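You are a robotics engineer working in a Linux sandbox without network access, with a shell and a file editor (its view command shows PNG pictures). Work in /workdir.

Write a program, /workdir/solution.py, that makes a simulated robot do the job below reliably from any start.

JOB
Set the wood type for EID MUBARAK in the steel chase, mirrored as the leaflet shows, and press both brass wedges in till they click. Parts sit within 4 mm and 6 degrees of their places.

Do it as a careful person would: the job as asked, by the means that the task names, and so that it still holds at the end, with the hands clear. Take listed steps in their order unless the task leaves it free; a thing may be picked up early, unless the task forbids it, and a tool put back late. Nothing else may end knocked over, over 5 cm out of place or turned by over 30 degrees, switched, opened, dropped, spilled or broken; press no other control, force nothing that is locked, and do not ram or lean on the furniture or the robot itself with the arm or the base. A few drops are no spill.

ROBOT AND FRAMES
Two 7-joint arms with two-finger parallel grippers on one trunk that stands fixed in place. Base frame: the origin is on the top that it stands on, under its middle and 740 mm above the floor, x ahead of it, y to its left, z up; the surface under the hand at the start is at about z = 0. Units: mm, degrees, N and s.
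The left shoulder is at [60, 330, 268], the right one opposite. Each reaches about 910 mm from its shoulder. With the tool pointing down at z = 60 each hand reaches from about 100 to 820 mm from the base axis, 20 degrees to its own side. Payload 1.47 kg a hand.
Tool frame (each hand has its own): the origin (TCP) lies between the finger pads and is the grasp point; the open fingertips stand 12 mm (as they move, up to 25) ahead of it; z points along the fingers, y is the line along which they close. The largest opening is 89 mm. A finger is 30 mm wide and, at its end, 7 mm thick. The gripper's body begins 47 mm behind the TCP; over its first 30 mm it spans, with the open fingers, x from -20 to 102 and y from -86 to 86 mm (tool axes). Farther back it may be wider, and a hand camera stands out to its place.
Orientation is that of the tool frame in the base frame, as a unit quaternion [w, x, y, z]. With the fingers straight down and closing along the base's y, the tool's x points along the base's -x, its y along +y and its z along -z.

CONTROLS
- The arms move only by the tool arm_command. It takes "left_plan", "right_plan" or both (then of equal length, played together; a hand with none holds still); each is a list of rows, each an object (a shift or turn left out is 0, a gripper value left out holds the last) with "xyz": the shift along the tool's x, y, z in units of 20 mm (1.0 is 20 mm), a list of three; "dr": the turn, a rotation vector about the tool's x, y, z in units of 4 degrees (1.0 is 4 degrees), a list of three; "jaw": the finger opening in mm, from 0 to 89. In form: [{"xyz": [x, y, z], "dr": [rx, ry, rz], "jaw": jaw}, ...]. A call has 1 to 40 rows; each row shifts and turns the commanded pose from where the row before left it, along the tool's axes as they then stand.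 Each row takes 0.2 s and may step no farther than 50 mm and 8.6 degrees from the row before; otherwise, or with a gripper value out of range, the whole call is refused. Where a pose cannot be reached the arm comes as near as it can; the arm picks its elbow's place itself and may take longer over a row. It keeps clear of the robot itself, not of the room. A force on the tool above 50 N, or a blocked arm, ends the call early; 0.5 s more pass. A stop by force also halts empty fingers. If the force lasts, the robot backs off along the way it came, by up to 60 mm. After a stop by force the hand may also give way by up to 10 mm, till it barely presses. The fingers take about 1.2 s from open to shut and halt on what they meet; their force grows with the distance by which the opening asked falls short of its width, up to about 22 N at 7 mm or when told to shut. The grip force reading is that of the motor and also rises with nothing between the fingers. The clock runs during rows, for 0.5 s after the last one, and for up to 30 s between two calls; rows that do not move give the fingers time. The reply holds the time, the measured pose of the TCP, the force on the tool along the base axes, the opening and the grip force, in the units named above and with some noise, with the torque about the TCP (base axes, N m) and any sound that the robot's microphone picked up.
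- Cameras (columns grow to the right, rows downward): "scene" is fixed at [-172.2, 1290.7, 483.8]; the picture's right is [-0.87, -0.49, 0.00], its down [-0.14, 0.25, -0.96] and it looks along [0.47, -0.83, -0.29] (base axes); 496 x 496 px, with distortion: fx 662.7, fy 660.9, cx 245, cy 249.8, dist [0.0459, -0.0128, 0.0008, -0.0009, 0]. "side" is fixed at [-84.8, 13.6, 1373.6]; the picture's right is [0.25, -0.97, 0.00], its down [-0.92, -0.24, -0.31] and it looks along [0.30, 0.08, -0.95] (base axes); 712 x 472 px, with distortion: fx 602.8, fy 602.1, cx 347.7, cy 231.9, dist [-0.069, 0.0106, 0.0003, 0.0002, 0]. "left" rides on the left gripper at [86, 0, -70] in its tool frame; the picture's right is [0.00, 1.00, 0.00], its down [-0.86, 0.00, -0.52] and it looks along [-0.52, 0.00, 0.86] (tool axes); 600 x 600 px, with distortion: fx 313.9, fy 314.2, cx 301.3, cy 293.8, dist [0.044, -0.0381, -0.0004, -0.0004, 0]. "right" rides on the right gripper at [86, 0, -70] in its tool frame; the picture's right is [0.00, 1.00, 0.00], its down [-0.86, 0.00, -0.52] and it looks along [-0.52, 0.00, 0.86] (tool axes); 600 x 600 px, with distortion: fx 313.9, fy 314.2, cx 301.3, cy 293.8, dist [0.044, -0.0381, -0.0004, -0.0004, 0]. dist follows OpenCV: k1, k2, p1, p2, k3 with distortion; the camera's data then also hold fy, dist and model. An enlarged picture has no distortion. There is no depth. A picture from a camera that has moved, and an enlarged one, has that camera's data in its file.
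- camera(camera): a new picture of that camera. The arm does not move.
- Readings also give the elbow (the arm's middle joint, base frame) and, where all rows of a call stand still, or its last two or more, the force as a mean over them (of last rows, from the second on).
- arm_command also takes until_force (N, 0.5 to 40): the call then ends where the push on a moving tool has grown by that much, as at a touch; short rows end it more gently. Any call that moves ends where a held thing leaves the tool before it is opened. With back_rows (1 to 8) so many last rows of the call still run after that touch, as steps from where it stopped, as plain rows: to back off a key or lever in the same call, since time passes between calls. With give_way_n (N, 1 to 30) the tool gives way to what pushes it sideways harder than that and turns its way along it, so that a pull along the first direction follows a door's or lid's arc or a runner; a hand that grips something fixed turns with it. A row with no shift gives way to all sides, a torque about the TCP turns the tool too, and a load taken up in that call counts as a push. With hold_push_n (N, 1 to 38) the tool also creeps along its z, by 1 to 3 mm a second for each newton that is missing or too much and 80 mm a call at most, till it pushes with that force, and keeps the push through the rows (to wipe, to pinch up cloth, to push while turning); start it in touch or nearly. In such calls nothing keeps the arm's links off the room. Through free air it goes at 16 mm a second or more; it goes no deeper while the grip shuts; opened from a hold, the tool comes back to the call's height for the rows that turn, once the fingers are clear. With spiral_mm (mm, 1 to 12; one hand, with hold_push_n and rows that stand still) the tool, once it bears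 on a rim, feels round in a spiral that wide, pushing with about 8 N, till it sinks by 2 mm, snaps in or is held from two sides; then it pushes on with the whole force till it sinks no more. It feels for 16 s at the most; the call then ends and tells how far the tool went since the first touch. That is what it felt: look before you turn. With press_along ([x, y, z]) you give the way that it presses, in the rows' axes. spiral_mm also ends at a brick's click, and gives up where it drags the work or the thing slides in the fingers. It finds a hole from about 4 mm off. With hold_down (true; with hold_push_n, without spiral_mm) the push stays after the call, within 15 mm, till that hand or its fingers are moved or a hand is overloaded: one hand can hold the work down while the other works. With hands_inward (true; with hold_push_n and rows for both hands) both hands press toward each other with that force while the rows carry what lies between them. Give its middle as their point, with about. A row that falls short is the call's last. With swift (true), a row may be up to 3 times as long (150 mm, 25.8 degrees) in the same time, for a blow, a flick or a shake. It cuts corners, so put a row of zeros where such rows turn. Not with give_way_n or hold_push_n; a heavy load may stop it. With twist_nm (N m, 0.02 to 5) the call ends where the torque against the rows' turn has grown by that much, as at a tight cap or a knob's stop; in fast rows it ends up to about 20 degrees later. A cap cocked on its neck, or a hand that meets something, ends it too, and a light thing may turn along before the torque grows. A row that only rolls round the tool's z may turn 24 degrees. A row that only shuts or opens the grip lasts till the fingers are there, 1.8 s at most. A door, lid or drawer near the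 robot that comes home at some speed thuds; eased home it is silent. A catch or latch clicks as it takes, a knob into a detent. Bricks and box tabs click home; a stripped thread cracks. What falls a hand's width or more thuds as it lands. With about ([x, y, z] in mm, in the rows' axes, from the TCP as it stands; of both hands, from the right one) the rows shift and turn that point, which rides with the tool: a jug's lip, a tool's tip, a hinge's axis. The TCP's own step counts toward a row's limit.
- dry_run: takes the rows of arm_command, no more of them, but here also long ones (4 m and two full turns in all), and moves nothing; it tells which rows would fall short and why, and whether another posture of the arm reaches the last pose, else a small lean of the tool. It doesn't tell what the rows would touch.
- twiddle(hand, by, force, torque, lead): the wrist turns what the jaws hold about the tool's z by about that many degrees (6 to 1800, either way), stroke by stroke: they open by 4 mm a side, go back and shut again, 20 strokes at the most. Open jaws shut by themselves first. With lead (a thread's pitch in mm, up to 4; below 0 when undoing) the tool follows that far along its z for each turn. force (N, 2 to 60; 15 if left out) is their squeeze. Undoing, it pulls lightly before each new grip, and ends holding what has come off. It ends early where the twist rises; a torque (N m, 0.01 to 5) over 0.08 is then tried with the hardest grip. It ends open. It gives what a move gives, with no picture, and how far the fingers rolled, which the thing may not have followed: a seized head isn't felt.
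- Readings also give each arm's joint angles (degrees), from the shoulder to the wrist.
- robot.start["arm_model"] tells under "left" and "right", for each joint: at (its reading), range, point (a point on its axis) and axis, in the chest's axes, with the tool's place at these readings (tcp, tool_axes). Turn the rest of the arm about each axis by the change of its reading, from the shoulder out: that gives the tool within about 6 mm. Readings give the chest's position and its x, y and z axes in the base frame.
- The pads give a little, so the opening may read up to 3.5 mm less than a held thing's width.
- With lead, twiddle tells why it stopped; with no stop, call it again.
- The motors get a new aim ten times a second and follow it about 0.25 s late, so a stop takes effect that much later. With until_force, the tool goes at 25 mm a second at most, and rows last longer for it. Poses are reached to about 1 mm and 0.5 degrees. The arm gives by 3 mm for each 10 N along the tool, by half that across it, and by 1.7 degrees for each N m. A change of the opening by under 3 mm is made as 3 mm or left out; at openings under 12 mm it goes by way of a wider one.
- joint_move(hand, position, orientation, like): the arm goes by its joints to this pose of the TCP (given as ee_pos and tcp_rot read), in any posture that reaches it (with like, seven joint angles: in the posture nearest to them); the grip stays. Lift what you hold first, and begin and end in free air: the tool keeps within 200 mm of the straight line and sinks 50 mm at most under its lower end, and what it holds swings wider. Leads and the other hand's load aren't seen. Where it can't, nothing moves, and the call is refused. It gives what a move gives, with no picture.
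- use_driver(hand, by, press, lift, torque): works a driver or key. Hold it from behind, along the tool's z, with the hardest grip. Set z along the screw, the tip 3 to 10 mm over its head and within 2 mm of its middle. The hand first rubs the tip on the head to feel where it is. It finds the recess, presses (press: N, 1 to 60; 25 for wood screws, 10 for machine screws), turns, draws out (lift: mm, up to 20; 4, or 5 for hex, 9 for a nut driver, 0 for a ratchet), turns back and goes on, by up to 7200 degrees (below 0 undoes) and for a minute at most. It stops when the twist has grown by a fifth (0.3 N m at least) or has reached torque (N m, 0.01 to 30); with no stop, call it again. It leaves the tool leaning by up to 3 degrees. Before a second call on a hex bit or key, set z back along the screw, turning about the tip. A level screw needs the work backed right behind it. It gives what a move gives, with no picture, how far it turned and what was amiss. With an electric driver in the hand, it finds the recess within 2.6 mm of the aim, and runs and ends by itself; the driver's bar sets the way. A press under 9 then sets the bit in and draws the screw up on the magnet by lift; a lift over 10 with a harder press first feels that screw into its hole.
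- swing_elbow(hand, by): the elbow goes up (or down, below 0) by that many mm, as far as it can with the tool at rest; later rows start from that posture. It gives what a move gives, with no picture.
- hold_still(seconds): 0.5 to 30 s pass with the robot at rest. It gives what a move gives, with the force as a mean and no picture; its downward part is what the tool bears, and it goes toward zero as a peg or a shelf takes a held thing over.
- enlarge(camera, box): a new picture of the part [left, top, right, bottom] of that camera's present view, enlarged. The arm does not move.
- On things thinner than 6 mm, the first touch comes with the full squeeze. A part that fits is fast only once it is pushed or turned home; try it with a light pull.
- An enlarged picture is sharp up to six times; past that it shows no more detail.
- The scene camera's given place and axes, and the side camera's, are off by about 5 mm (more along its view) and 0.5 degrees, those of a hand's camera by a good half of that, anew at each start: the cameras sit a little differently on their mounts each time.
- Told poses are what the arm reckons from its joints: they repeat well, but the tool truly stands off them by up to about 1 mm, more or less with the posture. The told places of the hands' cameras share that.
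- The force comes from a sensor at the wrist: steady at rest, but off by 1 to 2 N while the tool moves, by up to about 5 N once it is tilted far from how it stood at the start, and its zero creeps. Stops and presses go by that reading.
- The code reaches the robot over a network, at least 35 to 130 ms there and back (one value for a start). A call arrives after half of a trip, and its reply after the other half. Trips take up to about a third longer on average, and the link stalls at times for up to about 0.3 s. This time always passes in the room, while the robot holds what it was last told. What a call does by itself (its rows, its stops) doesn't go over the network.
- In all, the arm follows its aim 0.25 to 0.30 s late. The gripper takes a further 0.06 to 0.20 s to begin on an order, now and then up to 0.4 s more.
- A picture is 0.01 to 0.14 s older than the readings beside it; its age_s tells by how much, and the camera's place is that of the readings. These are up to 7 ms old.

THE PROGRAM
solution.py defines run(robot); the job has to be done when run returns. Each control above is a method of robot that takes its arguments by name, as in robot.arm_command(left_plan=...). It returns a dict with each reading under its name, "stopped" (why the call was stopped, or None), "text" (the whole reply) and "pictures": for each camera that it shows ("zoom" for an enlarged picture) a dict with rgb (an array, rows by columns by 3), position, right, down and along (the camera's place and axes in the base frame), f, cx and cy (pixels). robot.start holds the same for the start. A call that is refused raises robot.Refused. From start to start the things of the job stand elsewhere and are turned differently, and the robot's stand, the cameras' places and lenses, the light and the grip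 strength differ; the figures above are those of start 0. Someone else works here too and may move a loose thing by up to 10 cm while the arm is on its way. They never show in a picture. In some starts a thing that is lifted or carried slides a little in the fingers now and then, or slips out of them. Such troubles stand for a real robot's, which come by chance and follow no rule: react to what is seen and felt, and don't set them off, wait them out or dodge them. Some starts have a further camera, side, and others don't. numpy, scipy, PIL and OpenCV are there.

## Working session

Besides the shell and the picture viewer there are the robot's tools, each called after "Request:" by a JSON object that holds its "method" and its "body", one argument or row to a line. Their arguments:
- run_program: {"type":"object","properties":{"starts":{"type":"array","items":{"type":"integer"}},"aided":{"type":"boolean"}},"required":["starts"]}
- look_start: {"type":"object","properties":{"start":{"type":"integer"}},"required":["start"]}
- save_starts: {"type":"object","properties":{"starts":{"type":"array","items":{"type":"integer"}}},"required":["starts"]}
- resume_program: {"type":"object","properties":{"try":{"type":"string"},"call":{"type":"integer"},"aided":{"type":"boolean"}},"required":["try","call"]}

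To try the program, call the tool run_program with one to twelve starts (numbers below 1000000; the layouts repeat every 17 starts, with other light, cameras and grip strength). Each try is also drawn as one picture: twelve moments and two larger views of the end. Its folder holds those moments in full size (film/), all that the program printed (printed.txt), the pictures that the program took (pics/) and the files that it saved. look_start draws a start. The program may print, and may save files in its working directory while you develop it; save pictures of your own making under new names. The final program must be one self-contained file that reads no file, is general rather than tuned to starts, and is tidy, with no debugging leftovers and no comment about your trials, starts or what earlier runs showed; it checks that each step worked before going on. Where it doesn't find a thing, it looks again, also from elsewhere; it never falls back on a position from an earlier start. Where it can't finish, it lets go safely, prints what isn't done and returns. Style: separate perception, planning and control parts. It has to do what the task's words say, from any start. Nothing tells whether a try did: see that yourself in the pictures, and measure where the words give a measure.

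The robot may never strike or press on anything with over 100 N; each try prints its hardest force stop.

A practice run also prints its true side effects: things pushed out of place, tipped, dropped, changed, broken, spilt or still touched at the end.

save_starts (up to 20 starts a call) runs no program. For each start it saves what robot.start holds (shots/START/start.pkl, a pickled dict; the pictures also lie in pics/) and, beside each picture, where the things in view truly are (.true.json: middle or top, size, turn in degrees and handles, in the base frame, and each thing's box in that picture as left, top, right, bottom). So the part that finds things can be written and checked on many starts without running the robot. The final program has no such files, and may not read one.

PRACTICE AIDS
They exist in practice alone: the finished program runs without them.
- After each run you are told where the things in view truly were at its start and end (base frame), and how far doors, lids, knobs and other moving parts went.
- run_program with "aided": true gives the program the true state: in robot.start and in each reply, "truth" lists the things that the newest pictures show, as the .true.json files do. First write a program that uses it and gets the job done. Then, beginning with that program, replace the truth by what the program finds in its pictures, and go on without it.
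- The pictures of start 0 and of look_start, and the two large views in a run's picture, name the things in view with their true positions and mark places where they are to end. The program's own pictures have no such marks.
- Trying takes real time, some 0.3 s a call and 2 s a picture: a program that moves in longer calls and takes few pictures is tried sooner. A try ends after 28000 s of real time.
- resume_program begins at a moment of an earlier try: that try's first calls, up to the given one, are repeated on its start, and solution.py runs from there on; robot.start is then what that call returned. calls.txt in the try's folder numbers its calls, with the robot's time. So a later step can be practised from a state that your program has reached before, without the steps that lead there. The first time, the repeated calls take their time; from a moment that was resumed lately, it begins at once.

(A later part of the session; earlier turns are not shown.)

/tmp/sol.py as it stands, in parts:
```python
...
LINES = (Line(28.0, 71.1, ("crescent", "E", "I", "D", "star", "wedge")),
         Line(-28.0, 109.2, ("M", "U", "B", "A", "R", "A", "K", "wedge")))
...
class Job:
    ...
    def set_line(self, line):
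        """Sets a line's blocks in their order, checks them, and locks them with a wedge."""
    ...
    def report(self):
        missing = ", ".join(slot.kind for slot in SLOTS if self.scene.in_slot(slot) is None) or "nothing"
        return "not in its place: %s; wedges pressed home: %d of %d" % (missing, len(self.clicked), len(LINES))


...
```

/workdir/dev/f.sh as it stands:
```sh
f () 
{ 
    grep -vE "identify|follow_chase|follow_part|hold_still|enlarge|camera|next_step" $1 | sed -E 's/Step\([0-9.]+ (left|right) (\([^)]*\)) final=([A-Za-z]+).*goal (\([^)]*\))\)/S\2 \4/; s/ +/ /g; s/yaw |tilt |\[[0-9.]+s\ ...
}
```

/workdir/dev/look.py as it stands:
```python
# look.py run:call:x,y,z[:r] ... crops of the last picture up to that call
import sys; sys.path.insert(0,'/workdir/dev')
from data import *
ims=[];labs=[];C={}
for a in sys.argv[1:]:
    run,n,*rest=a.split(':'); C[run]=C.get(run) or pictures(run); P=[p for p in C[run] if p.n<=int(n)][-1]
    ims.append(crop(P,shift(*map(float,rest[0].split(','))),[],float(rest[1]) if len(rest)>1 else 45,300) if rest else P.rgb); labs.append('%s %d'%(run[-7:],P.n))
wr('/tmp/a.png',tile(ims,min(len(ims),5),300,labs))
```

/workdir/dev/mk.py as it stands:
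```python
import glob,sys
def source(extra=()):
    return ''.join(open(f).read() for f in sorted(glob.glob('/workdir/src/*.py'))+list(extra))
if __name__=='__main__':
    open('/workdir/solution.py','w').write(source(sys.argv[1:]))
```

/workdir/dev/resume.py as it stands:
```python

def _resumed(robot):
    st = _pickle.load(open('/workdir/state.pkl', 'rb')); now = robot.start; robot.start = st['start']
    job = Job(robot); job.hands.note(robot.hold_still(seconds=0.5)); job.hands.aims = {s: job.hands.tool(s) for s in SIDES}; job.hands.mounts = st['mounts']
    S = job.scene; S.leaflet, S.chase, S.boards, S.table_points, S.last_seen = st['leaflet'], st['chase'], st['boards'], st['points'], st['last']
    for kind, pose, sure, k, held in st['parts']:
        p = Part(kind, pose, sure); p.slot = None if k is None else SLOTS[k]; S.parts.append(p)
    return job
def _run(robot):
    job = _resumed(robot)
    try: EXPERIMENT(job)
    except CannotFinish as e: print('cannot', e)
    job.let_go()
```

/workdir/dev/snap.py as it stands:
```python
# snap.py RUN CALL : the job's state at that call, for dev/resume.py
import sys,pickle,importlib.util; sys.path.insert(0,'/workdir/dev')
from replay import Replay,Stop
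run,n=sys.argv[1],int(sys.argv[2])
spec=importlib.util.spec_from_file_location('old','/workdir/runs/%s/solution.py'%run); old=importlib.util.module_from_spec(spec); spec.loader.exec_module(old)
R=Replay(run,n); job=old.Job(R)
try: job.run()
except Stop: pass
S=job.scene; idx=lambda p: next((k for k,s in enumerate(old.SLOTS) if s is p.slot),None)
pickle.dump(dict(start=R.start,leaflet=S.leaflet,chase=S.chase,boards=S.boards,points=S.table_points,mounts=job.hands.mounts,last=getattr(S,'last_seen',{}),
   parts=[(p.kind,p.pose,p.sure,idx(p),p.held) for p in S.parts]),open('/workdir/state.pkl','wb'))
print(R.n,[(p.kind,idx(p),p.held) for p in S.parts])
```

```bash
cd /workdir && python3 dev/snap.py 027_start50 171 && cat > /tmp/exp.py <<'E'

def EXPERIMENT(job):
    job.set_line(LINES[0]); print(job.report())
E
python3 dev/mk.py dev/wrap.py dev/resume.py /tmp/exp.py; source dev/f.sh; f runs/027_start52/log.txt 95 182 200 | grep -v "misfit\|travel"
```

```text
171 [('E', 1, False), ('A', None, False), ('M', None, False), ('crescent', 0, False), ('star', 4, False), ('K', None, False), ('D', 3, False), ('wedge', None, False), ('A', None, False), ('B', None, False), ('I', 2, False), ('U', None, False), ('R', None, False), ('wedge', None, False)]
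 96 134.6 . arm left n=1 jaw=47.0 [356.0, 81.3, 117.5] o=46.9 F [-0.4, 0.4, -0.2] q [38, -6, 3, 144, 0, 41, -52] 
 97 138.1 . arm left n=3 [356.9, 81.9, 44.4] o=46.9 F [-0.3, 0.4, -0.3] q [37, 5, 3, 147, -1, 28, -52] 
 98 139.6 . arm left n=1 jaw=24.0 [356.9, 82.0, 44.5] o=34.0 F [-0.4, 0.4, -0.1] q [37, 5, 3, 147, -1, 28, -52] 
 99 141.8 . arm left n=2 [357.2, 81.8, 86.4] o=34.0 F [-0.1, 0.4, -0.4] q [37, -2, 3, 146, 0, 36, -52] 
 99 141.8 < pick E(357.6 75.3 60.7 -92.3 0.6) S(1, 0, 1) (356.5 69.0 16.3 -92.2 0.4)   
 101 142.7 . arm left n=1 [356.1, 78.6, 86.4] o=34.0 F [-0.5, 0.6, -0.4] q [37, -2, 3, 145, 0, 36, -52] 
 101 142.7 < carry left E(356.6 72.5 60.3 -92.2 0.4) (356.7 78.5 86.7 -92.2 179.6) (356.7 78.5 42.7 -92.2 179.6) => True  
 103 143.9 < follow_held pic E(356.3 70.9 60.9 -92.6 1.8) (356.3 78.8 86.4 -92.4 179.2) => True  
 104 147.6 . arm left n=13 [357.2, 79.3, 45.2] o=34.0 F [-0.3, 0.2, 0.8] q [37, 6, 4, 145, -3, 30, -48]  in row 13 (left hand): the force on the tool changed by as much as was asked; 
 105 149.0 . arm left n=4 [357.3, 79.1, 45.0] o=34.0 F [-1.4, 1.5, 5.0] q [37, 6, 4, 145, -3, 29, -49] 
 106 150.4 . arm left n=4 [357.4, 79.0, 44.9] o=34.0 F [-3.6, 2.8, 11.7] q [37, 6, 4, 146, -3, 29, -49] 
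 106 150.4 < work_in S(1, 0, 1) (356.5 69.0 16.3 -92.2 0.4) 41.76 1.00   
 107 152.1 . arm left n=5 [357.2, 78.3, 45.2] o=34.0 F [-0.5, 0.3, 1.0] q [37, 6, 4, 145, -3, 30, -48]  in row 5 (left hand): the force on the tool changed by as much as was asked; 
 107 152.1 < lower E(357.2 71.1 19.5 -92.1 0.4) S(1, 0, 1) (356.5 69.0 16.3 -92.2 0.4) (357.0 79.3 41.8 -92.0 178.8) => True  
 107 152.1 < put E(357.2 71.1 19.5 -92.1 0.4) S(1, 0, 1) (356.5 69.0 16.3 -92.2 0.4) => True  
 108 153.3 . arm left n=1 jaw=42.0 [357.2, 78.3, 45.1] o=42.2 F [0.1, 0.3, -0.2] q [37, 6, 4, 145, -3, 30, -48] 
 109 154.6 . arm left n=3 [357.2, 78.5, 108.9] o=42.2 F [-0.1, 0.5, -0.6] q [36, -4, 4, 143, -1, 41, -50] 
 111 155.8 < take_step E(357.6 72.8 19.1 -92.5 0.9) S(1, 0, 1) (356.5 69.0 16.3 -92.2 0.4)   
 111 155.8 > take_step E(357.6 72.8 19.1 -92.5 0.9) S(1, 0, 1) (356.9 69.2 16.1 -92.3 0.5)
 112 157.4 . arm left n=1 [356.5, 78.9, 116.7] o=42.2 F [-0.7, 0.5, -0.7] q [36, -6, 4, 144, 0, 41, -52] 
 116 159.8 . arm left n=1 jaw=47.0 [356.5, 78.9, 116.6] o=46.9 F [-0.3, 0.5, -0.6] q [36, -6, 4, 144, 0, 41, -52] 
 117 163.3 . arm left n=3 [357.2, 79.3, 44.0] o=46.9 F [-0.2, 0.3, 0.2] q [36, 5, 4, 146, -1, 28, -51] 
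 118 164.8 . arm left n=1 jaw=24.0 [357.2, 79.2, 44.2] o=34.0 F [-0.6, 0.3, -0.1] q [36, 5, 4, 146, -1, 28, -51] 
 119 167.0 . arm left n=2 [357.5, 79.1, 86.6] o=34.0 F [0.1, 0.3, -0.2] q [36, -2, 4, 145, 0, 36, -52] 
 119 167.0 < pick E(357.3 72.7 60.8 -92.2 0.8) S(1, 0, 1) (356.9 69.2 16.1 -92.3 0.5)   
 121 167.9 . arm left n=1 [357.6, 78.9, 86.6] o=34.0 F [0.2, 0.6, -0.4] q [36, -1, 4, 145, 0, 36, -51] 
 121 167.9 < carry left E(357.1 72.7 60.1 -92.3 0.5) (357.1 78.7 86.5 -92.3 179.5) (357.1 78.7 42.5 -92.3 179.5) => True  
 123 169.1 < follow_held pic E(357.5 71.5 61.1 -92.2 1.0) (357.6 79.0 86.4 -92.1 179.5) => True  
 124 172.4 . arm left n=13 [357.5, 79.0, 51.7] o=34.0 F [-1.7, -0.3, -0.3] q [36, 5, 5, 145, -3, 31, -49]  in row 12 (left hand): the force on the tool changed by as much as was asked; 
 125 175.7 . arm left n=13 [357.5, 79.8, 44.6] o=34.0 F [-4.8, 0.7, 5.3] q [36, 6, 5, 145, -3, 29, -49] 
 125 175.7 < work_in S(1, 0, 1) (356.9 69.2 16.1 -92.3 0.5) 41.76 1.00   
 126 177.2 . arm left n=4 [357.7, 79.2, 44.8] o=34.0 F [-3.5, 0.2, 3.5] q [36, 6, 5, 145, -3, 30, -49]  in row 4 (left hand): the force on the tool changed by as much as was asked; 
 126 177.2 < lower E(357.5 72.2 19.3 -92.1 0.2) S(1, 0, 1) (356.9 69.2 16.1 -92.3 0.5) (357.6 79.7 41.8 -92.1 178.7) => True  
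 126 177.2 < put E(357.5 72.2 19.3 -92.1 0.2) S(1, 0, 1) (356.9 69.2 16.1 -92.3 0.5) => True  
 127 178.6 . arm left n=1 jaw=42.0 [357.6, 79.1, 44.8] o=42.2 F [0.2, -0.1, 0.0] q [36, 6, 5, 145, -3, 30, -49] 
 128 179.8 . arm left n=3 [357.7, 79.5, 106.6] o=42.2 F [-0.5, 0.4, -0.5] q [35, -4, 5, 143, -1, 41, -51] 
 130 181.0 < take_step E(357.5 73.8 18.8 -92.2 0.5) S(1, 0, 1) (356.9 69.2 16.1 -92.3 0.5)   
 130 181.0 > take_step E(357.5 73.8 18.8 -92.2 0.5) S(1, 0, 1) (356.8 69.1 16.2 -92.2 0.4)
 131 182.4 . arm left n=1 [357.0, 81.1, 114.7] o=42.2 F [0.0, 0.5, -0.2] q [35, -6, 5, 144, 0, 41, -52] 
 135 185.0 . arm left n=1 jaw=47.0 [357.2, 80.9, 115.6] o=46.9 F [-0.2, 0.7, -0.5] q [35, -6, 5, 144, 0, 41, -52] 
 136 188.5 . arm left n=3 [357.7, 81.4, 42.3] o=46.9 F [-0.1, 0.5, -0.4] q [35, 6, 5, 146, -2, 28, -50] 
 137 189.8 . arm left n=3 [357.7, 81.6, 114.8] o=46.9 F [0.2, 0.8, 0.1] q [34, -6, 6, 144, 1, 41, -52] 
 137 189.8 < pick E(357.4 73.8 18.4 -92.0 0.4) S(1, 0, 1) (356.8 69.1 16.2 -92.2 0.4) => missed  
 137 189.8 < take_step E(357.4 73.8 18.4 -92.0 0.4) S(1, 0, 1) (356.8 69.1 16.2 -92.2 0.4) => missed  
 137 189.8 > take_step E(357.4 73.8 18.4 -92.0 0.4) S(1, 0, 1) (356.7 69.1 16.1 -92.2 0.2)
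 138 190.9 . arm left n=1 [357.1, 80.2, 114.7] o=46.9 F [0.2, 0.4, -0.3] q [34, -6, 6, 144, 1, 41, -52] 
 142 195.9 . arm left n=3 [358.2, 81.5, 40.7] o=46.9 F [0.1, 0.4, -0.4] q [34, 6, 6, 146, -2, 27, -51] 
 143 197.2 . arm left n=3 [358.0, 81.0, 113.1] o=46.9 F [-0.1, 0.1, -0.2] q [34, -5, 6, 144, 1, 41, -53] 
 143 197.2 < pick E(357.6 74.7 16.6 -92.0 0.0) S(1, 0, 1) (356.7 69.1 16.1 -92.2 0.2) => missed  
 143 197.2 < take_step E(357.6 74.7 16.6 -92.0 0.0) S(1, 0, 1) (356.7 69.1 16.1 -92.2 0.2) => missed  
 143 197.2 > take_step E(357.6 74.7 16.6 -92.0 0.0) S(1, 15, 1) (356.8 69.3 16.1 -92.1 0.4)
 144 198.5 . arm left n=2 [357.8, 60.6, 112.8] o=46.9 F [0.2, 0.5, -0.1] q [36, 4, 11, 131, -14, 56, -36] 
 148 203.6 . arm left n=3 [357.8, 79.6, 42.2] o=46.9 F [0.1, 0.4, 0.1] q [35, 12, 9, 136, -19, 44, -32] 
 149 205.0 . arm left n=3 [357.5, 60.6, 112.5] o=47.3 F [-0.5, 0.4, -0.7] q [36, 4, 12, 131, -14, 56, -36] 
 149 205.0 < pick E(357.5 75.1 16.7 -92.0 0.0) S(1, 15, 1) (356.8 69.3 16.1 -92.1 0.4) => missed  
 149 205.0 < take_step E(357.5 75.1 16.7 -92.0 0.0) S(1, 15, 1) (356.8 69.3 16.1 -92.1 0.4) => missed  
 149 205.0 > take_step E(357.5 75.1 16.7 -92.0 0.0) S(1, 15, 1) (356.8 69.8 16.3 -92.2 0.5)
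 150 206.1 . arm left n=1 [357.5, 60.8, 112.2] o=46.9 F [-0.3, 0.2, -0.5] q [36, 4, 12, 131, -14, 56, -36] 
 154 211.4 . arm left n=3 [358.0, 79.2, 42.7] o=46.9 F [0.2, 0.1, -0.1] q [35, 12, 10, 136, -19, 44, -32] 
 155 213.2 . arm left n=1 jaw=24.0 [357.5, 79.1, 42.7] o=34.0 F [-2.4, -0.1, 0.0] q [35, 12, 10, 136, -18, 44, -33] 
 156 215.6 . arm left n=2 [358.0, 79.8, 86.8] o=34.0 F [0.0, 0.4, -0.6] q [34, 5, 11, 135, -15, 51, -36] 
 156 215.6 < pick E(357.4 75.0 60.5 -92.0 0.0) S(1, 15, 1) (356.8 69.8 16.3 -92.2 0.5)   
 158 216.5 . arm left n=1 [357.8, 77.8, 87.2] o=34.0 F [0.0, 0.6, -0.4] q [34, 5, 11, 136, -16, 50, -35] 
 158 216.5 < carry left E(356.9 73.3 60.3 -92.2 0.5) (356.8 77.2 88.6 -92.1 165.2) (356.8 77.2 44.6 -92.1 165.2) => True  
 160 217.7 < follow_held pic E(358.0 73.6 62.1 -91.4 4.4) (357.7 78.0 87.1 -91.7 165.3) => True  
 161 221.0 . arm left n=13 [356.9, 79.9, 49.9] o=34.0 F [-0.8, 0.5, -0.7] q [33, 8, 10, 140, -15, 40, -37]  in row 11 (left hand): the force on the tool changed by as much as was asked; 
 162 224.0 . arm left n=12 [357.5, 80.0, 43.2] o=34.0 F [-4.6, 1.4, 3.9] q [33, 9, 10, 140, -15, 39, -37] 
 162 224.0 < work_in S(1, 15, 1) (356.8 69.8 16.3 -92.2 0.5) 40.82 1.00   
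 163 225.5 . arm left n=6 [357.2, 79.7, 43.4] o=34.0 F [-1.5, 0.6, 0.8] q [33, 9, 10, 140, -16, 38, -37]  in row 5 (left hand): the force on the tool changed by as much as was asked; 
 163 225.5 < lower E(357.1 73.3 18.8 -92.1 0.7) S(1, 15, 1) (356.8 69.8 16.3 -92.2 0.5) (357.3 79.0 40.8 -92.7 169.7) => True  
 163 225.5 < put E(357.1 73.3 18.8 -92.1 0.7) S(1, 15, 1) (356.8 69.8 16.3 -92.2 0.5) => True  
 164 226.5 . arm left n=1 jaw=42.0 [358.8, 79.0, 42.4] o=42.2 F [-0.5, 0.5, -0.2] q [33, 9, 10, 140, -16, 38, -37] 
 165 227.8 . arm left n=3 [358.0, 79.5, 106.2] o=42.2 F [-0.2, 0.4, -0.4] q [32, 0, 11, 138, -11, 49, -41] 
 167 228.9 < take_step E(357.3 70.9 18.4 -92.8 0.9) S(1, 15, 1) (356.8 69.8 16.3 -92.2 0.5)   
 167 228.9 < fill slot:E   
 167 228.9 > fill slot:I
 167 228.9 > take_step I(436.0 181.4 11.5 121.4 0.0) S(1, 0, 0) (357.3 87.0 16.1 -92.1 0.5)
 168 231.8 . arm left n=5 [443.9, 171.3, 108.5] o=42.2 F [-0.2, 0.7, 0.0] q [22, 0, 1, 138, 0, 41, -36] 
 172 234.6 . arm left n=1 jaw=47.0 [443.5, 170.8, 108.5] o=46.9 F [0.0, 0.7, 0.1] q [22, 0, 1, 138, 0, 41, -36] 
 173 238.0 . arm left n=3 [443.3, 171.4, 36.5] o=46.9 F [-0.1, 0.6, -0.5] q [21, 11, 1, 141, 0, 28, -36] 
 174 239.4 . arm left n=1 jaw=24.0 [443.3, 171.4, 36.6] o=34.0 F [-0.3, 0.6, -0.3] q [21, 11, 1, 141, 0, 28, -36] 
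 175 240.4 . arm left n=2 [443.2, 171.1, 86.6] o=34.0 F [0.0, 0.3, -0.6] q [21, 3, 2, 140, 0, 37, -36] 
 175 240.4 < pick I(435.7 182.0 60.5 121.4 0.0) S(1, 0, 0) (357.3 87.0 16.1 -92.1 0.5)   
 177 244.0 . arm left n=19 [378.8, 119.1, 85.5] o=24.1 F [-0.1, 0.4, -0.6] q [26, -3, 7, 146, 1, 35, 86]  in row 15 (left hand): the held thing left the tool; 
 177 244.0 < carry left I(371.8 109.4 59.1 -127.0 0.7) (357.7 102.6 86.5 87.9 179.5) (357.7 102.6 42.5 87.9 179.5) => False  
 177 244.0 < put I(371.8 109.4 59.1 -127.0 0.7) S(1, 0, 0) (357.3 87.0 16.1 -92.1 0.5) => False  
 177 244.0 > put_aside I(371.8 109.4 59.1 -127.0 0.7) S(1, 0, 0) (357.3 87.0 16.1 -92.1 0.5)
 177 244.0 < put_aside I(371.8 109.4 59.1 -127.0 0.7) S(1, 0, 0) (357.3 87.0 16.1 -92.1 0.5)   
 177 244.0 < forget I(371.8 109.4 59.1 -127.0 0.7)   
 178 245.0 . arm left n=1 jaw=32.1 [378.7, 119.1, 85.5] o=32.0 F [0.0, 0.4, -0.5] q [26, -3, 7, 146, 1, 35, 86] 
 179 246.3 . arm left n=3 [378.4, 119.1, 149.7] o=32.0 F [-0.2, 0.4, -0.7] q [26, -11, 7, 143, 2, 48, 85] 
 181 247.4 < take_step I(371.8 109.4 59.1 -127.0 0.7) S(1, 0, 0) (357.3 87.0 16.1 -92.1 0.5) => lost  
 181 247.4 > find_parts I
 181 247.4 > look_round I [371.8, 109.4, 59.1] 6
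 182 249.5 . joi left n=0 [400.2, 137.1, 134.3] o=32.0 F [0.3, 0.6, -0.2] q [6, -3, 17, 137, 18, 54, 56] 
```

Request:
{"method": "resume_program", "body": {
  "try": "027_start50",
  "call": 171
}}

```text
start 50: the program ran to its end; ended at 314 s after 33 calls; force stops 0; side effects: none; picture: runs/028_start50/film.png
truly, at the start (base frame, mm): steel type chase middle [367.0, 27.0, 8.0], turned -179.0 degrees; crescent type block middle [455.0, -111.0, 12.0], turned -173.0 degrees; letter e type block middle [549.0, 295.0, 12.0], turned -99.0 degrees; letter i type block middle [94.0, -197.0, 12.0], turned -79.0 degrees; letter d type block middle [486.0, 144.0, 15.0], turned 162.0 degrees; star type block middle [364.0, 296.0, 17.0], turned -179.0 degrees; letter m type block middle [333.0, -119.0, 12.0], turned -113.0 degrees; letter u type block middle [126.0, 149.0, 12.0], turned 45.0 degrees; letter b type block middle [219.0, -329.0, 15.0], turned -159.0 degrees; letter a type block middle [252.0, -118.0, 12.0], turned 105.0 degrees; letter r type block middle [160.0, 224.0, 12.0], turned -3.0 degrees; letter a type block middle [170.0, 41.0, 12.0], turned 115.0 degrees; letter k type block middle [374.0, 229.0, 20.0], turned -87.0 degrees; brass wedge middle [479.0, 249.0, 15.0], turned 0.0 degrees; brass wedge middle [346.0, -298.0, 16.0], turned 28.0 degrees; type board middle [354.0, -246.0, 4.0], turned -84.0 degrees
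truly, at the end (base frame, mm): steel type chase middle [367.0, 27.0, 8.0], turned -179.0 degrees; crescent type block middle [312.0, -2.0, 17.0], turned -179.0 degrees; letter e type block middle [339.0, -2.0, 17.0], turned -179.0 degrees; letter i type block middle [357.0, -2.0, 17.0], turned 1.0 degrees; letter d type block middle [377.0, -1.0, 17.0], turned -179.0 degrees; star type block middle [407.0, 0.0, 17.0], turned -179.0 degrees; letter m type block middle [333.0, -119.0, 12.0], turned -113.0 degrees; letter u type block middle [126.0, 149.0, 12.0], turned 45.0 degrees; letter b type block middle [219.0, -329.0, 15.0], turned -159.0 degrees; letter a type block middle [252.0, -118.0, 12.0], turned 105.0 degrees; letter r type block middle [160.0, 224.0, 12.0], turned -3.0 degrees; letter a type block middle [170.0, 41.0, 12.0], turned 115.0 degrees; letter k type block middle [374.0, 229.0, 20.0], turned -87.0 degrees; brass wedge middle [431.0, 0.0, 15.0], turned -179.0 degrees; brass wedge middle [346.0, -298.0, 16.0], turned 28.0 degrees; type leaflet middle [612.0, -26.0, 133.0], turned -90.0 degrees
not in its place: M, U, B, A, R, A, K, wedge; wedges pressed home: 1 of 2
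sim 314 s, real 112 s, 33 calls
```

```bash
cd /workdir && source dev/f.sh; f runs/027_start52/log.txt 33 96 200 | grep -v "misfit\|travel"; grep -E "calibrate" runs/027_start52/log.txt; grep -E "follow_chase.*True" runs/027_start52/log.txt | awk '$1<170' | cut -c1-120; python3 dev/look.py 027_start52:93:357,60,17:55 027_start52:111:357,60,17:55 027_start52:130:357,60,17:55 027_start52:141:357,60,17:55 027_start52:167:357,60,17:55
```

```text
 33 42.6 < search arr(160, 230) fn 370 list7 => False  
 33 42.6 > find fn
 33 42.6 < find fn => True  
 33 42.6 < survey   
 33 42.6 > fill slot:crescent
 33 42.6 > take_step crescent(459.1 -8.5 11.5 17.4 0.0) S(1, 0, 1) (354.9 41.4 15.4 -92.0 0.4)
 34 47.8 . joi left n=0 [459.3, -8.6, 109.8] o=88.7 F [-0.2, 0.0, -0.1] q [87, 28, -51, 113, 27, 52, 39] 
 38 51.0 . arm left n=1 jaw=47.0 [459.1, -8.8, 110.0] o=46.9 F [-0.4, 0.2, -0.1] q [87, 28, -51, 113, 27, 52, 39] 
 39 54.5 . arm left n=3 [457.8, -7.7, 37.6] o=46.9 F [-0.4, 0.7, 0.3] q [82, 36, -45, 114, 36, 45, 34] 
 40 56.0 . arm left n=1 jaw=24.0 [457.9, -7.8, 37.8] o=34.0 F [-0.3, 0.7, 0.6] q [82, 36, -45, 114, 36, 45, 34] 
 41 57.0 . arm left n=2 [457.3, -7.9, 87.4] o=34.0 F [0.1, 0.7, 0.1] q [85, 30, -49, 114, 29, 50, 38] 
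 41 57.0 < pick crescent(458.0 -7.9 60.5 17.2 0.0) S(1, 0, 1) (354.9 41.4 15.4 -92.0 0.4)   
 43 60.6 . arm left n=14 [354.9, 44.8, 85.9] o=34.0 F [-0.4, 0.2, -0.2] q [81, 3, -37, 140, 4, 38, -51] 
 43 60.6 < carry left crescent(355.0 44.9 59.4 -92.0 0.4) (355.2 44.9 85.8 -92.0 179.6) (355.2 44.9 41.8 -92.0 179.6) => True  
 45 61.8 < follow_held pic crescent(354.9 44.9 60.2 -92.1 0.6) (355.0 44.6 85.9 -91.9 179.5) => True  
 46 65.3 . arm left n=13 [356.1, 46.7, 42.6] o=34.0 F [-0.1, 0.4, -0.1] q [83, 12, -38, 141, 14, 31, -58] 
 46 65.3 < work_in S(1, 0, 1) (354.9 41.4 15.4 -92.0 0.4) 41.54 1.00   
 47 66.9 . arm left n=5 [355.6, 42.1, 42.5] o=34.0 F [-0.1, 0.3, 0.3] q [83, 12, -38, 140, 14, 31, -58] 
 47 66.9 < lower crescent(355.8 41.8 16.8 -92.2 0.3) S(1, 0, 1) (354.9 41.4 15.4 -92.0 0.4) (355.8 45.9 41.5 -92.0 179.3) => True  
 47 66.9 < put crescent(355.8 41.8 16.8 -92.2 0.3) S(1, 0, 1) (354.9 41.4 15.4 -92.0 0.4) => True  
 48 67.9 . arm left n=1 jaw=42.0 [355.6, 42.1, 42.5] o=42.2 F [-0.1, 0.3, 0.1] q [83, 12, -38, 140, 14, 31, -58] 
 49 69.1 . arm left n=3 [356.5, 42.1, 107.2] o=42.2 F [-0.2, 0.5, -0.2] q [85, 0, -41, 138, 0, 42, -47] 
 51 70.3 < take_step crescent(356.0 42.3 17.0 -92.1 0.1) S(1, 0, 1) (354.9 41.4 15.4 -92.0 0.4)   
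 51 70.3 < fill slot:crescent   
 51 70.3 > fill slot:E
 51 70.3 > take_step E(473.1 420.7 16.0 123.6 14.0) S(1, 0, 1) (356.7 69.5 16.0 -92.2 0.5)
 52 74.8 . joi left n=0 [480.9, 440.1, 112.4] o=42.2 F [-0.1, 0.5, -0.4] q [10, 10, -30, 126, 20, 55, 89] 
 56 77.7 . arm left n=1 jaw=47.0 [480.6, 440.1, 112.1] o=46.9 F [-0.3, 0.5, -0.3] q [10, 10, -30, 126, 20, 55, 89] 
 57 81.2 . arm left n=3 [477.3, 423.2, 43.4] o=46.9 F [-0.1, 0.6, -0.1] q [9, 17, -27, 130, 28, 46, 84] 
 58 82.6 . arm left n=1 jaw=24.0 [477.0, 423.0, 43.5] o=34.0 F [-0.1, 0.6, 0.6] q [9, 17, -27, 130, 28, 46, 84] 
 59 83.6 . arm left n=2 [476.4, 423.0, 92.0] o=34.0 F [-0.8, 0.4, -0.4] q [11, 10, -29, 129, 22, 52, 89] 
 59 83.6 < pick E(473.1 421.0 65.1 123.4 14.3) S(1, 0, 1) (356.7 69.5 16.0 -92.2 0.5)   
 61 89.8 . arm left n=27 [356.6, 77.5, 87.2] o=34.0 F [-0.3, 0.4, -0.2] q [40, -1, 0, 145, 0, 36, -51] 
 61 89.8 < carry left E(356.8 72.9 60.0 -92.2 0.5) (356.8 78.0 86.4 -92.2 179.5) (356.8 78.0 42.4 -92.2 179.5) => True  
 63 91.0 < follow_held pic E(356.6 70.2 62.3 -91.4 1.8) (356.7 77.3 87.2 -91.9 179.6) => True  
 64 94.5 . arm left n=13 [356.9, 78.5, 50.4] o=34.0 F [0.0, 0.6, -0.3] q [40, 5, 1, 145, -2, 31, -50]  in row 13 (left hand): the force on the tool changed by as much as was asked; 
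 65 97.5 . arm left n=12 [357.1, 77.9, 44.4] o=34.0 F [-1.4, 1.6, 4.7] q [40, 6, 1, 145, -2, 30, -50] 
 66 98.9 . arm left n=4 [357.2, 77.7, 44.2] o=34.0 F [-2.5, 1.6, 8.9] q [40, 6, 1, 145, -2, 30, -51] 
 66 98.9 < work_in S(1, 0, 1) (356.7 69.5 16.0 -92.2 0.5) 41.25 1.00   
 67 100.4 . arm left n=4 [357.3, 76.9, 44.4] o=34.0 F [-0.7, 0.1, 0.5] q [40, 6, 1, 145, -2, 30, -50]  in row 4 (left hand): the force on the tool changed by as much as was asked; 
 67 100.4 < lower E(356.9 70.4 19.4 -92.0 0.4) S(1, 0, 1) (356.7 69.5 16.0 -92.2 0.5) (357.5 78.8 41.2 -92.7 178.7) => True  
 67 100.4 < put E(356.9 70.4 19.4 -92.0 0.4) S(1, 0, 1) (356.7 69.5 16.0 -92.2 0.5) => True  
 68 101.7 . arm left n=1 jaw=42.0 [357.3, 77.0, 44.3] o=42.2 F [0.0, 0.5, -0.1] q [40, 6, 1, 145, -2, 30, -50] 
 69 103.0 . arm left n=3 [357.5, 77.6, 108.1] o=42.2 F [0.1, 0.1, -0.3] q [39, -4, 2, 142, -1, 42, -51] 
 71 104.2 < take_step E(357.2 72.1 18.8 -92.6 0.5) S(1, 0, 1) (356.7 69.5 16.0 -92.2 0.5)   
 71 104.2 > take_step E(357.2 72.1 18.8 -92.6 0.5) S(1, 0, 1) (356.8 69.1 16.1 -92.3 0.5)
 72 105.8 . arm left n=1 [356.9, 79.2, 116.1] o=42.2 F [-0.1, 0.6, -0.2] q [39, -6, 1, 144, 0, 42, -52] 
 76 108.3 . arm left n=1 jaw=47.0 [356.9, 78.8, 117.2] o=46.9 F [-0.2, 0.2, -0.3] q [39, -6, 1, 144, 0, 42, -52] 
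 77 111.8 . arm left n=3 [357.5, 78.7, 44.2] o=46.9 F [-0.1, 0.3, -0.1] q [38, 6, 2, 146, 0, 28, -53] 
 78 113.2 . arm left n=1 jaw=24.0 [357.3, 78.7, 44.1] o=34.0 F [-1.0, 0.5, -0.1] q [38, 6, 2, 146, 0, 28, -53] 
 79 115.5 . arm left n=2 [357.4, 78.5, 87.0] o=34.0 F [-0.2, 0.5, -0.8] q [38, -1, 2, 145, 0, 36, -53] 
 79 115.5 < pick E(357.2 72.1 60.5 -92.5 0.1) S(1, 0, 1) (356.8 69.1 16.1 -92.3 0.5)   
 81 116.6 . arm left n=1 [357.1, 79.4, 85.9] o=34.0 F [0.0, 0.6, -0.7] q [38, -1, 2, 145, 0, 36, -52] 
 81 116.6 < carry left E(356.9 72.6 60.1 -92.3 0.5) (357.0 78.6 86.5 -92.3 179.5) (357.0 78.6 42.5 -92.3 179.5) => True  
 83 117.8 < follow_held pic E(356.9 70.8 61.1 -91.8 1.9) (357.0 79.5 85.7 -92.1 179.5) => True  
 84 120.9 . arm left n=13 [357.5, 81.1, 51.7] o=34.0 F [-0.9, 0.6, -0.4] q [38, 4, 2, 145, -4, 31, -49]  in row 11 (left hand): the force on the tool changed by as much as was asked; 
 85 124.3 . arm left n=14 [357.8, 81.6, 44.6] o=34.0 F [-3.6, 3.1, 6.6] q [38, 6, 2, 145, -4, 30, -49] 
 86 125.8 . arm left n=4 [357.8, 81.5, 44.5] o=34.0 F [-6.2, 2.5, 10.9] q [38, 6, 2, 145, -3, 30, -50] 
 86 125.8 < work_in S(1, 0, 1) (356.8 69.1 16.1 -92.3 0.5) 41.29 1.00   
 87 127.3 . arm left n=6 [357.5, 80.8, 44.6] o=34.0 F [-1.2, 0.0, 0.6] q [38, 6, 2, 145, -4, 30, -49]  in row 5 (left hand): the force on the tool changed by as much as was asked; 
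 87 127.3 < lower E(357.2 72.9 19.7 -92.1 0.2) S(1, 0, 1) (356.8 69.1 16.1 -92.3 0.5) (357.5 80.7 41.3 -92.5 178.1) => True  
 87 127.3 < put E(357.2 72.9 19.7 -92.1 0.2) S(1, 0, 1) (356.8 69.1 16.1 -92.3 0.5) => True  
 88 128.3 . arm left n=1 jaw=42.0 [357.5, 80.8, 44.5] o=42.2 F [-0.1, 0.3, -0.1] q [38, 6, 2, 145, -4, 30, -49] 
 89 129.5 . arm left n=3 [357.0, 81.3, 108.7] o=42.2 F [0.0, 0.5, -0.1] q [38, -4, 3, 143, -2, 42, -50] 
 91 130.7 < take_step E(357.2 75.2 19.1 -92.3 0.6) S(1, 0, 1) (356.8 69.1 16.1 -92.3 0.5)   
 91 130.7 > take_step E(357.2 75.2 19.1 -92.3 0.6) S(1, 0, 1) (356.5 69.0 16.3 -92.2 0.4)
 92 132.1 . arm left n=1 [356.0, 81.3, 117.5] o=42.2 F [-0.4, 0.2, -0.4] q [38, -6, 3, 144, 0, 42, -52] 
 96 134.6 . arm left n=1 jaw=47.0 [356.0, 81.3, 117.5] o=46.9 F [-0.4, 0.4, -0.2] q [38, -6, 3, 144, 0, 41, -52] 
   0    0.0     < calibrate left [{'position': array([270.3, 160.3, 414. ]), 'right': array([-0.0011,  1.    , -0.0021]), 'd] => True [0.0s] 
   0    0.0     < calibrate right [{'position': array([ 340.6, -179.1,  356. ]), 'right': array([ 0.0013,  1.    , -0.0011]),] => True [0.0s] 
   0    0.0   < follow_chase pic => True [0.5s] (329.5 97.4 -1.2 yaw -92.0 tilt 0.1)
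   6    0.0   < follow_chase pic => True [0.0s] (329.9 97.4 -0.7 yaw -92.0 tilt 0.1)
   8    0.0   < follow_chase pic => True [0.0s] (329.8 98.0 -0.4 yaw -92.0 tilt 0.1)
   9    0.0   < follow_chase pic => True [0.0s] (329.9 98.2 -0.1 yaw -92.2 tilt 0.2)
   9    0.0   < follow_chase pic => True [0.0s] (328.5 96.6 -0.5 yaw -92.1 tilt 0.1)
  11    0.0   < follow_chase pic => True [0.0s] (328.9 97.6 0.2 yaw -92.3 tilt 0.1)
  15   18.5     < follow_chase pic => True [0.0s] (329.3 97.9 -2.1 yaw -92.2 tilt 0.3)
  24   29.3     < follow_chase pic => True [0.0s] (330.3 97.4 -0.1 yaw -92.5 tilt 0.0)
  27   34.5     < follow_chase pic => True [0.0s] (329.6 96.4 -0.7 yaw -92.0 tilt 0.2)
  30   39.1     < follow_chase pic => True [0.0s] (330.3 98.5 -0.9 yaw -92.1 tilt 0.2)
  33   42.6     < follow_chase pic => True [0.0s] (328.7 97.6 -1.0 yaw -92.0 tilt 0.4)
  45   61.8       < follow_chase pic => True [0.0s] (330.0 99.1 -0.9 yaw -92.2 tilt 0.3)
  51   70.3     < follow_chase pic => True [0.0s] (330.0 98.9 -0.7 yaw -92.2 tilt 0.5)
  63   91.0       < follow_chase pic => True [0.0s] (330.2 98.3 -0.5 yaw -92.1 tilt 0.4)
  71  104.2     < follow_chase pic => True [0.0s] (330.1 98.7 -0.6 yaw -92.3 tilt 0.5)
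  74  107.0       < follow_chase pic => True [0.0s] (329.9 98.6 -0.6 yaw -92.2 tilt 0.2)
  83  117.8       < follow_chase pic => True [0.0s] (330.4 98.6 -0.4 yaw -92.1 tilt 0.4)
  91  130.7     < follow_chase pic => True [0.0s] (329.7 98.6 -0.4 yaw -92.2 tilt 0.4)
  94  133.3       < follow_chase pic => True [0.0s] (330.0 98.6 -0.5 yaw -92.2 tilt 0.3)
 103  143.9       < follow_chase pic => True [0.0s] (330.3 98.1 -0.6 yaw -92.2 tilt 0.2)
 111  155.8     < follow_chase pic => True [0.0s] (330.2 98.8 -0.6 yaw -92.3 tilt 0.5)
 114  158.6       < follow_chase pic => True [0.0s] (329.9 98.6 -0.7 yaw -92.2 tilt 0.3)
 123  169.1       < follow_chase pic => True [0.0s] (330.3 98.4 -0.6 yaw -92.1 tilt 0.4)
 130  181.0     < follow_chase pic => True [0.0s] (330.1 98.6 -0.5 yaw -92.2 tilt 0.4)
 133  183.6       < follow_chase pic => True [0.0s] (329.8 98.6 -0.5 yaw -92.2 tilt 0.2)
 140  192.0       < follow_chase pic => True [0.0s] (330.0 98.7 -0.7 yaw -92.1 tilt 0.4)
 146  199.7       < follow_chase pic => True [0.0s] (330.0 99.3 -0.5 yaw -92.2 tilt 0.5)
 152  207.3       < follow_chase pic => True [0.0s] (329.9 99.4 -0.7 yaw -92.1 tilt 0.4)
 160  217.7       < follow_chase pic => True [0.0s] (330.2 98.9 -0.8 yaw -92.2 tilt 0.4)
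 167  228.9     < follow_chase pic => True [0.0s] (329.9 98.6 -0.6 yaw -92.1 tilt 0.5)
```

View /tmp/a.png

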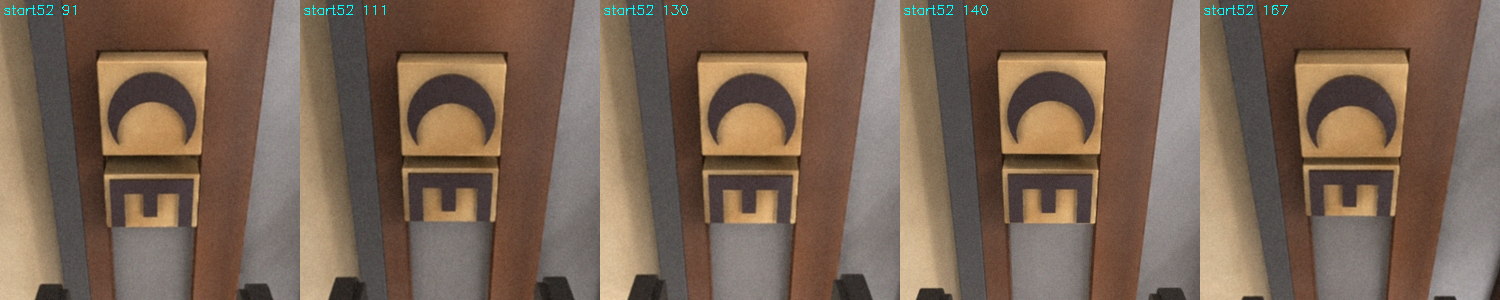

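```bash
cd /workdir; pgrep -af mc_moved; tail -n 30 /tmp/mc1.txt /tmp/mc2.txt; wc -l src/*.py
```

```text
==> /tmp/mc1.txt <==
nohup: failed to run command 'setsid': No such file or directory

==> /tmp/mc2.txt <==
nohup: failed to run command 'setsid': No such file or directory
   174 src/00_head.py
   315 src/10_perception.py
   413 src/11_finding.py
   294 src/12_scene.py
   171 src/20_arm.py
   189 src/21_space.py
   284 src/22_steps.py
   116 src/30_control.py
   533 src/40_job.py
  2489 total
```

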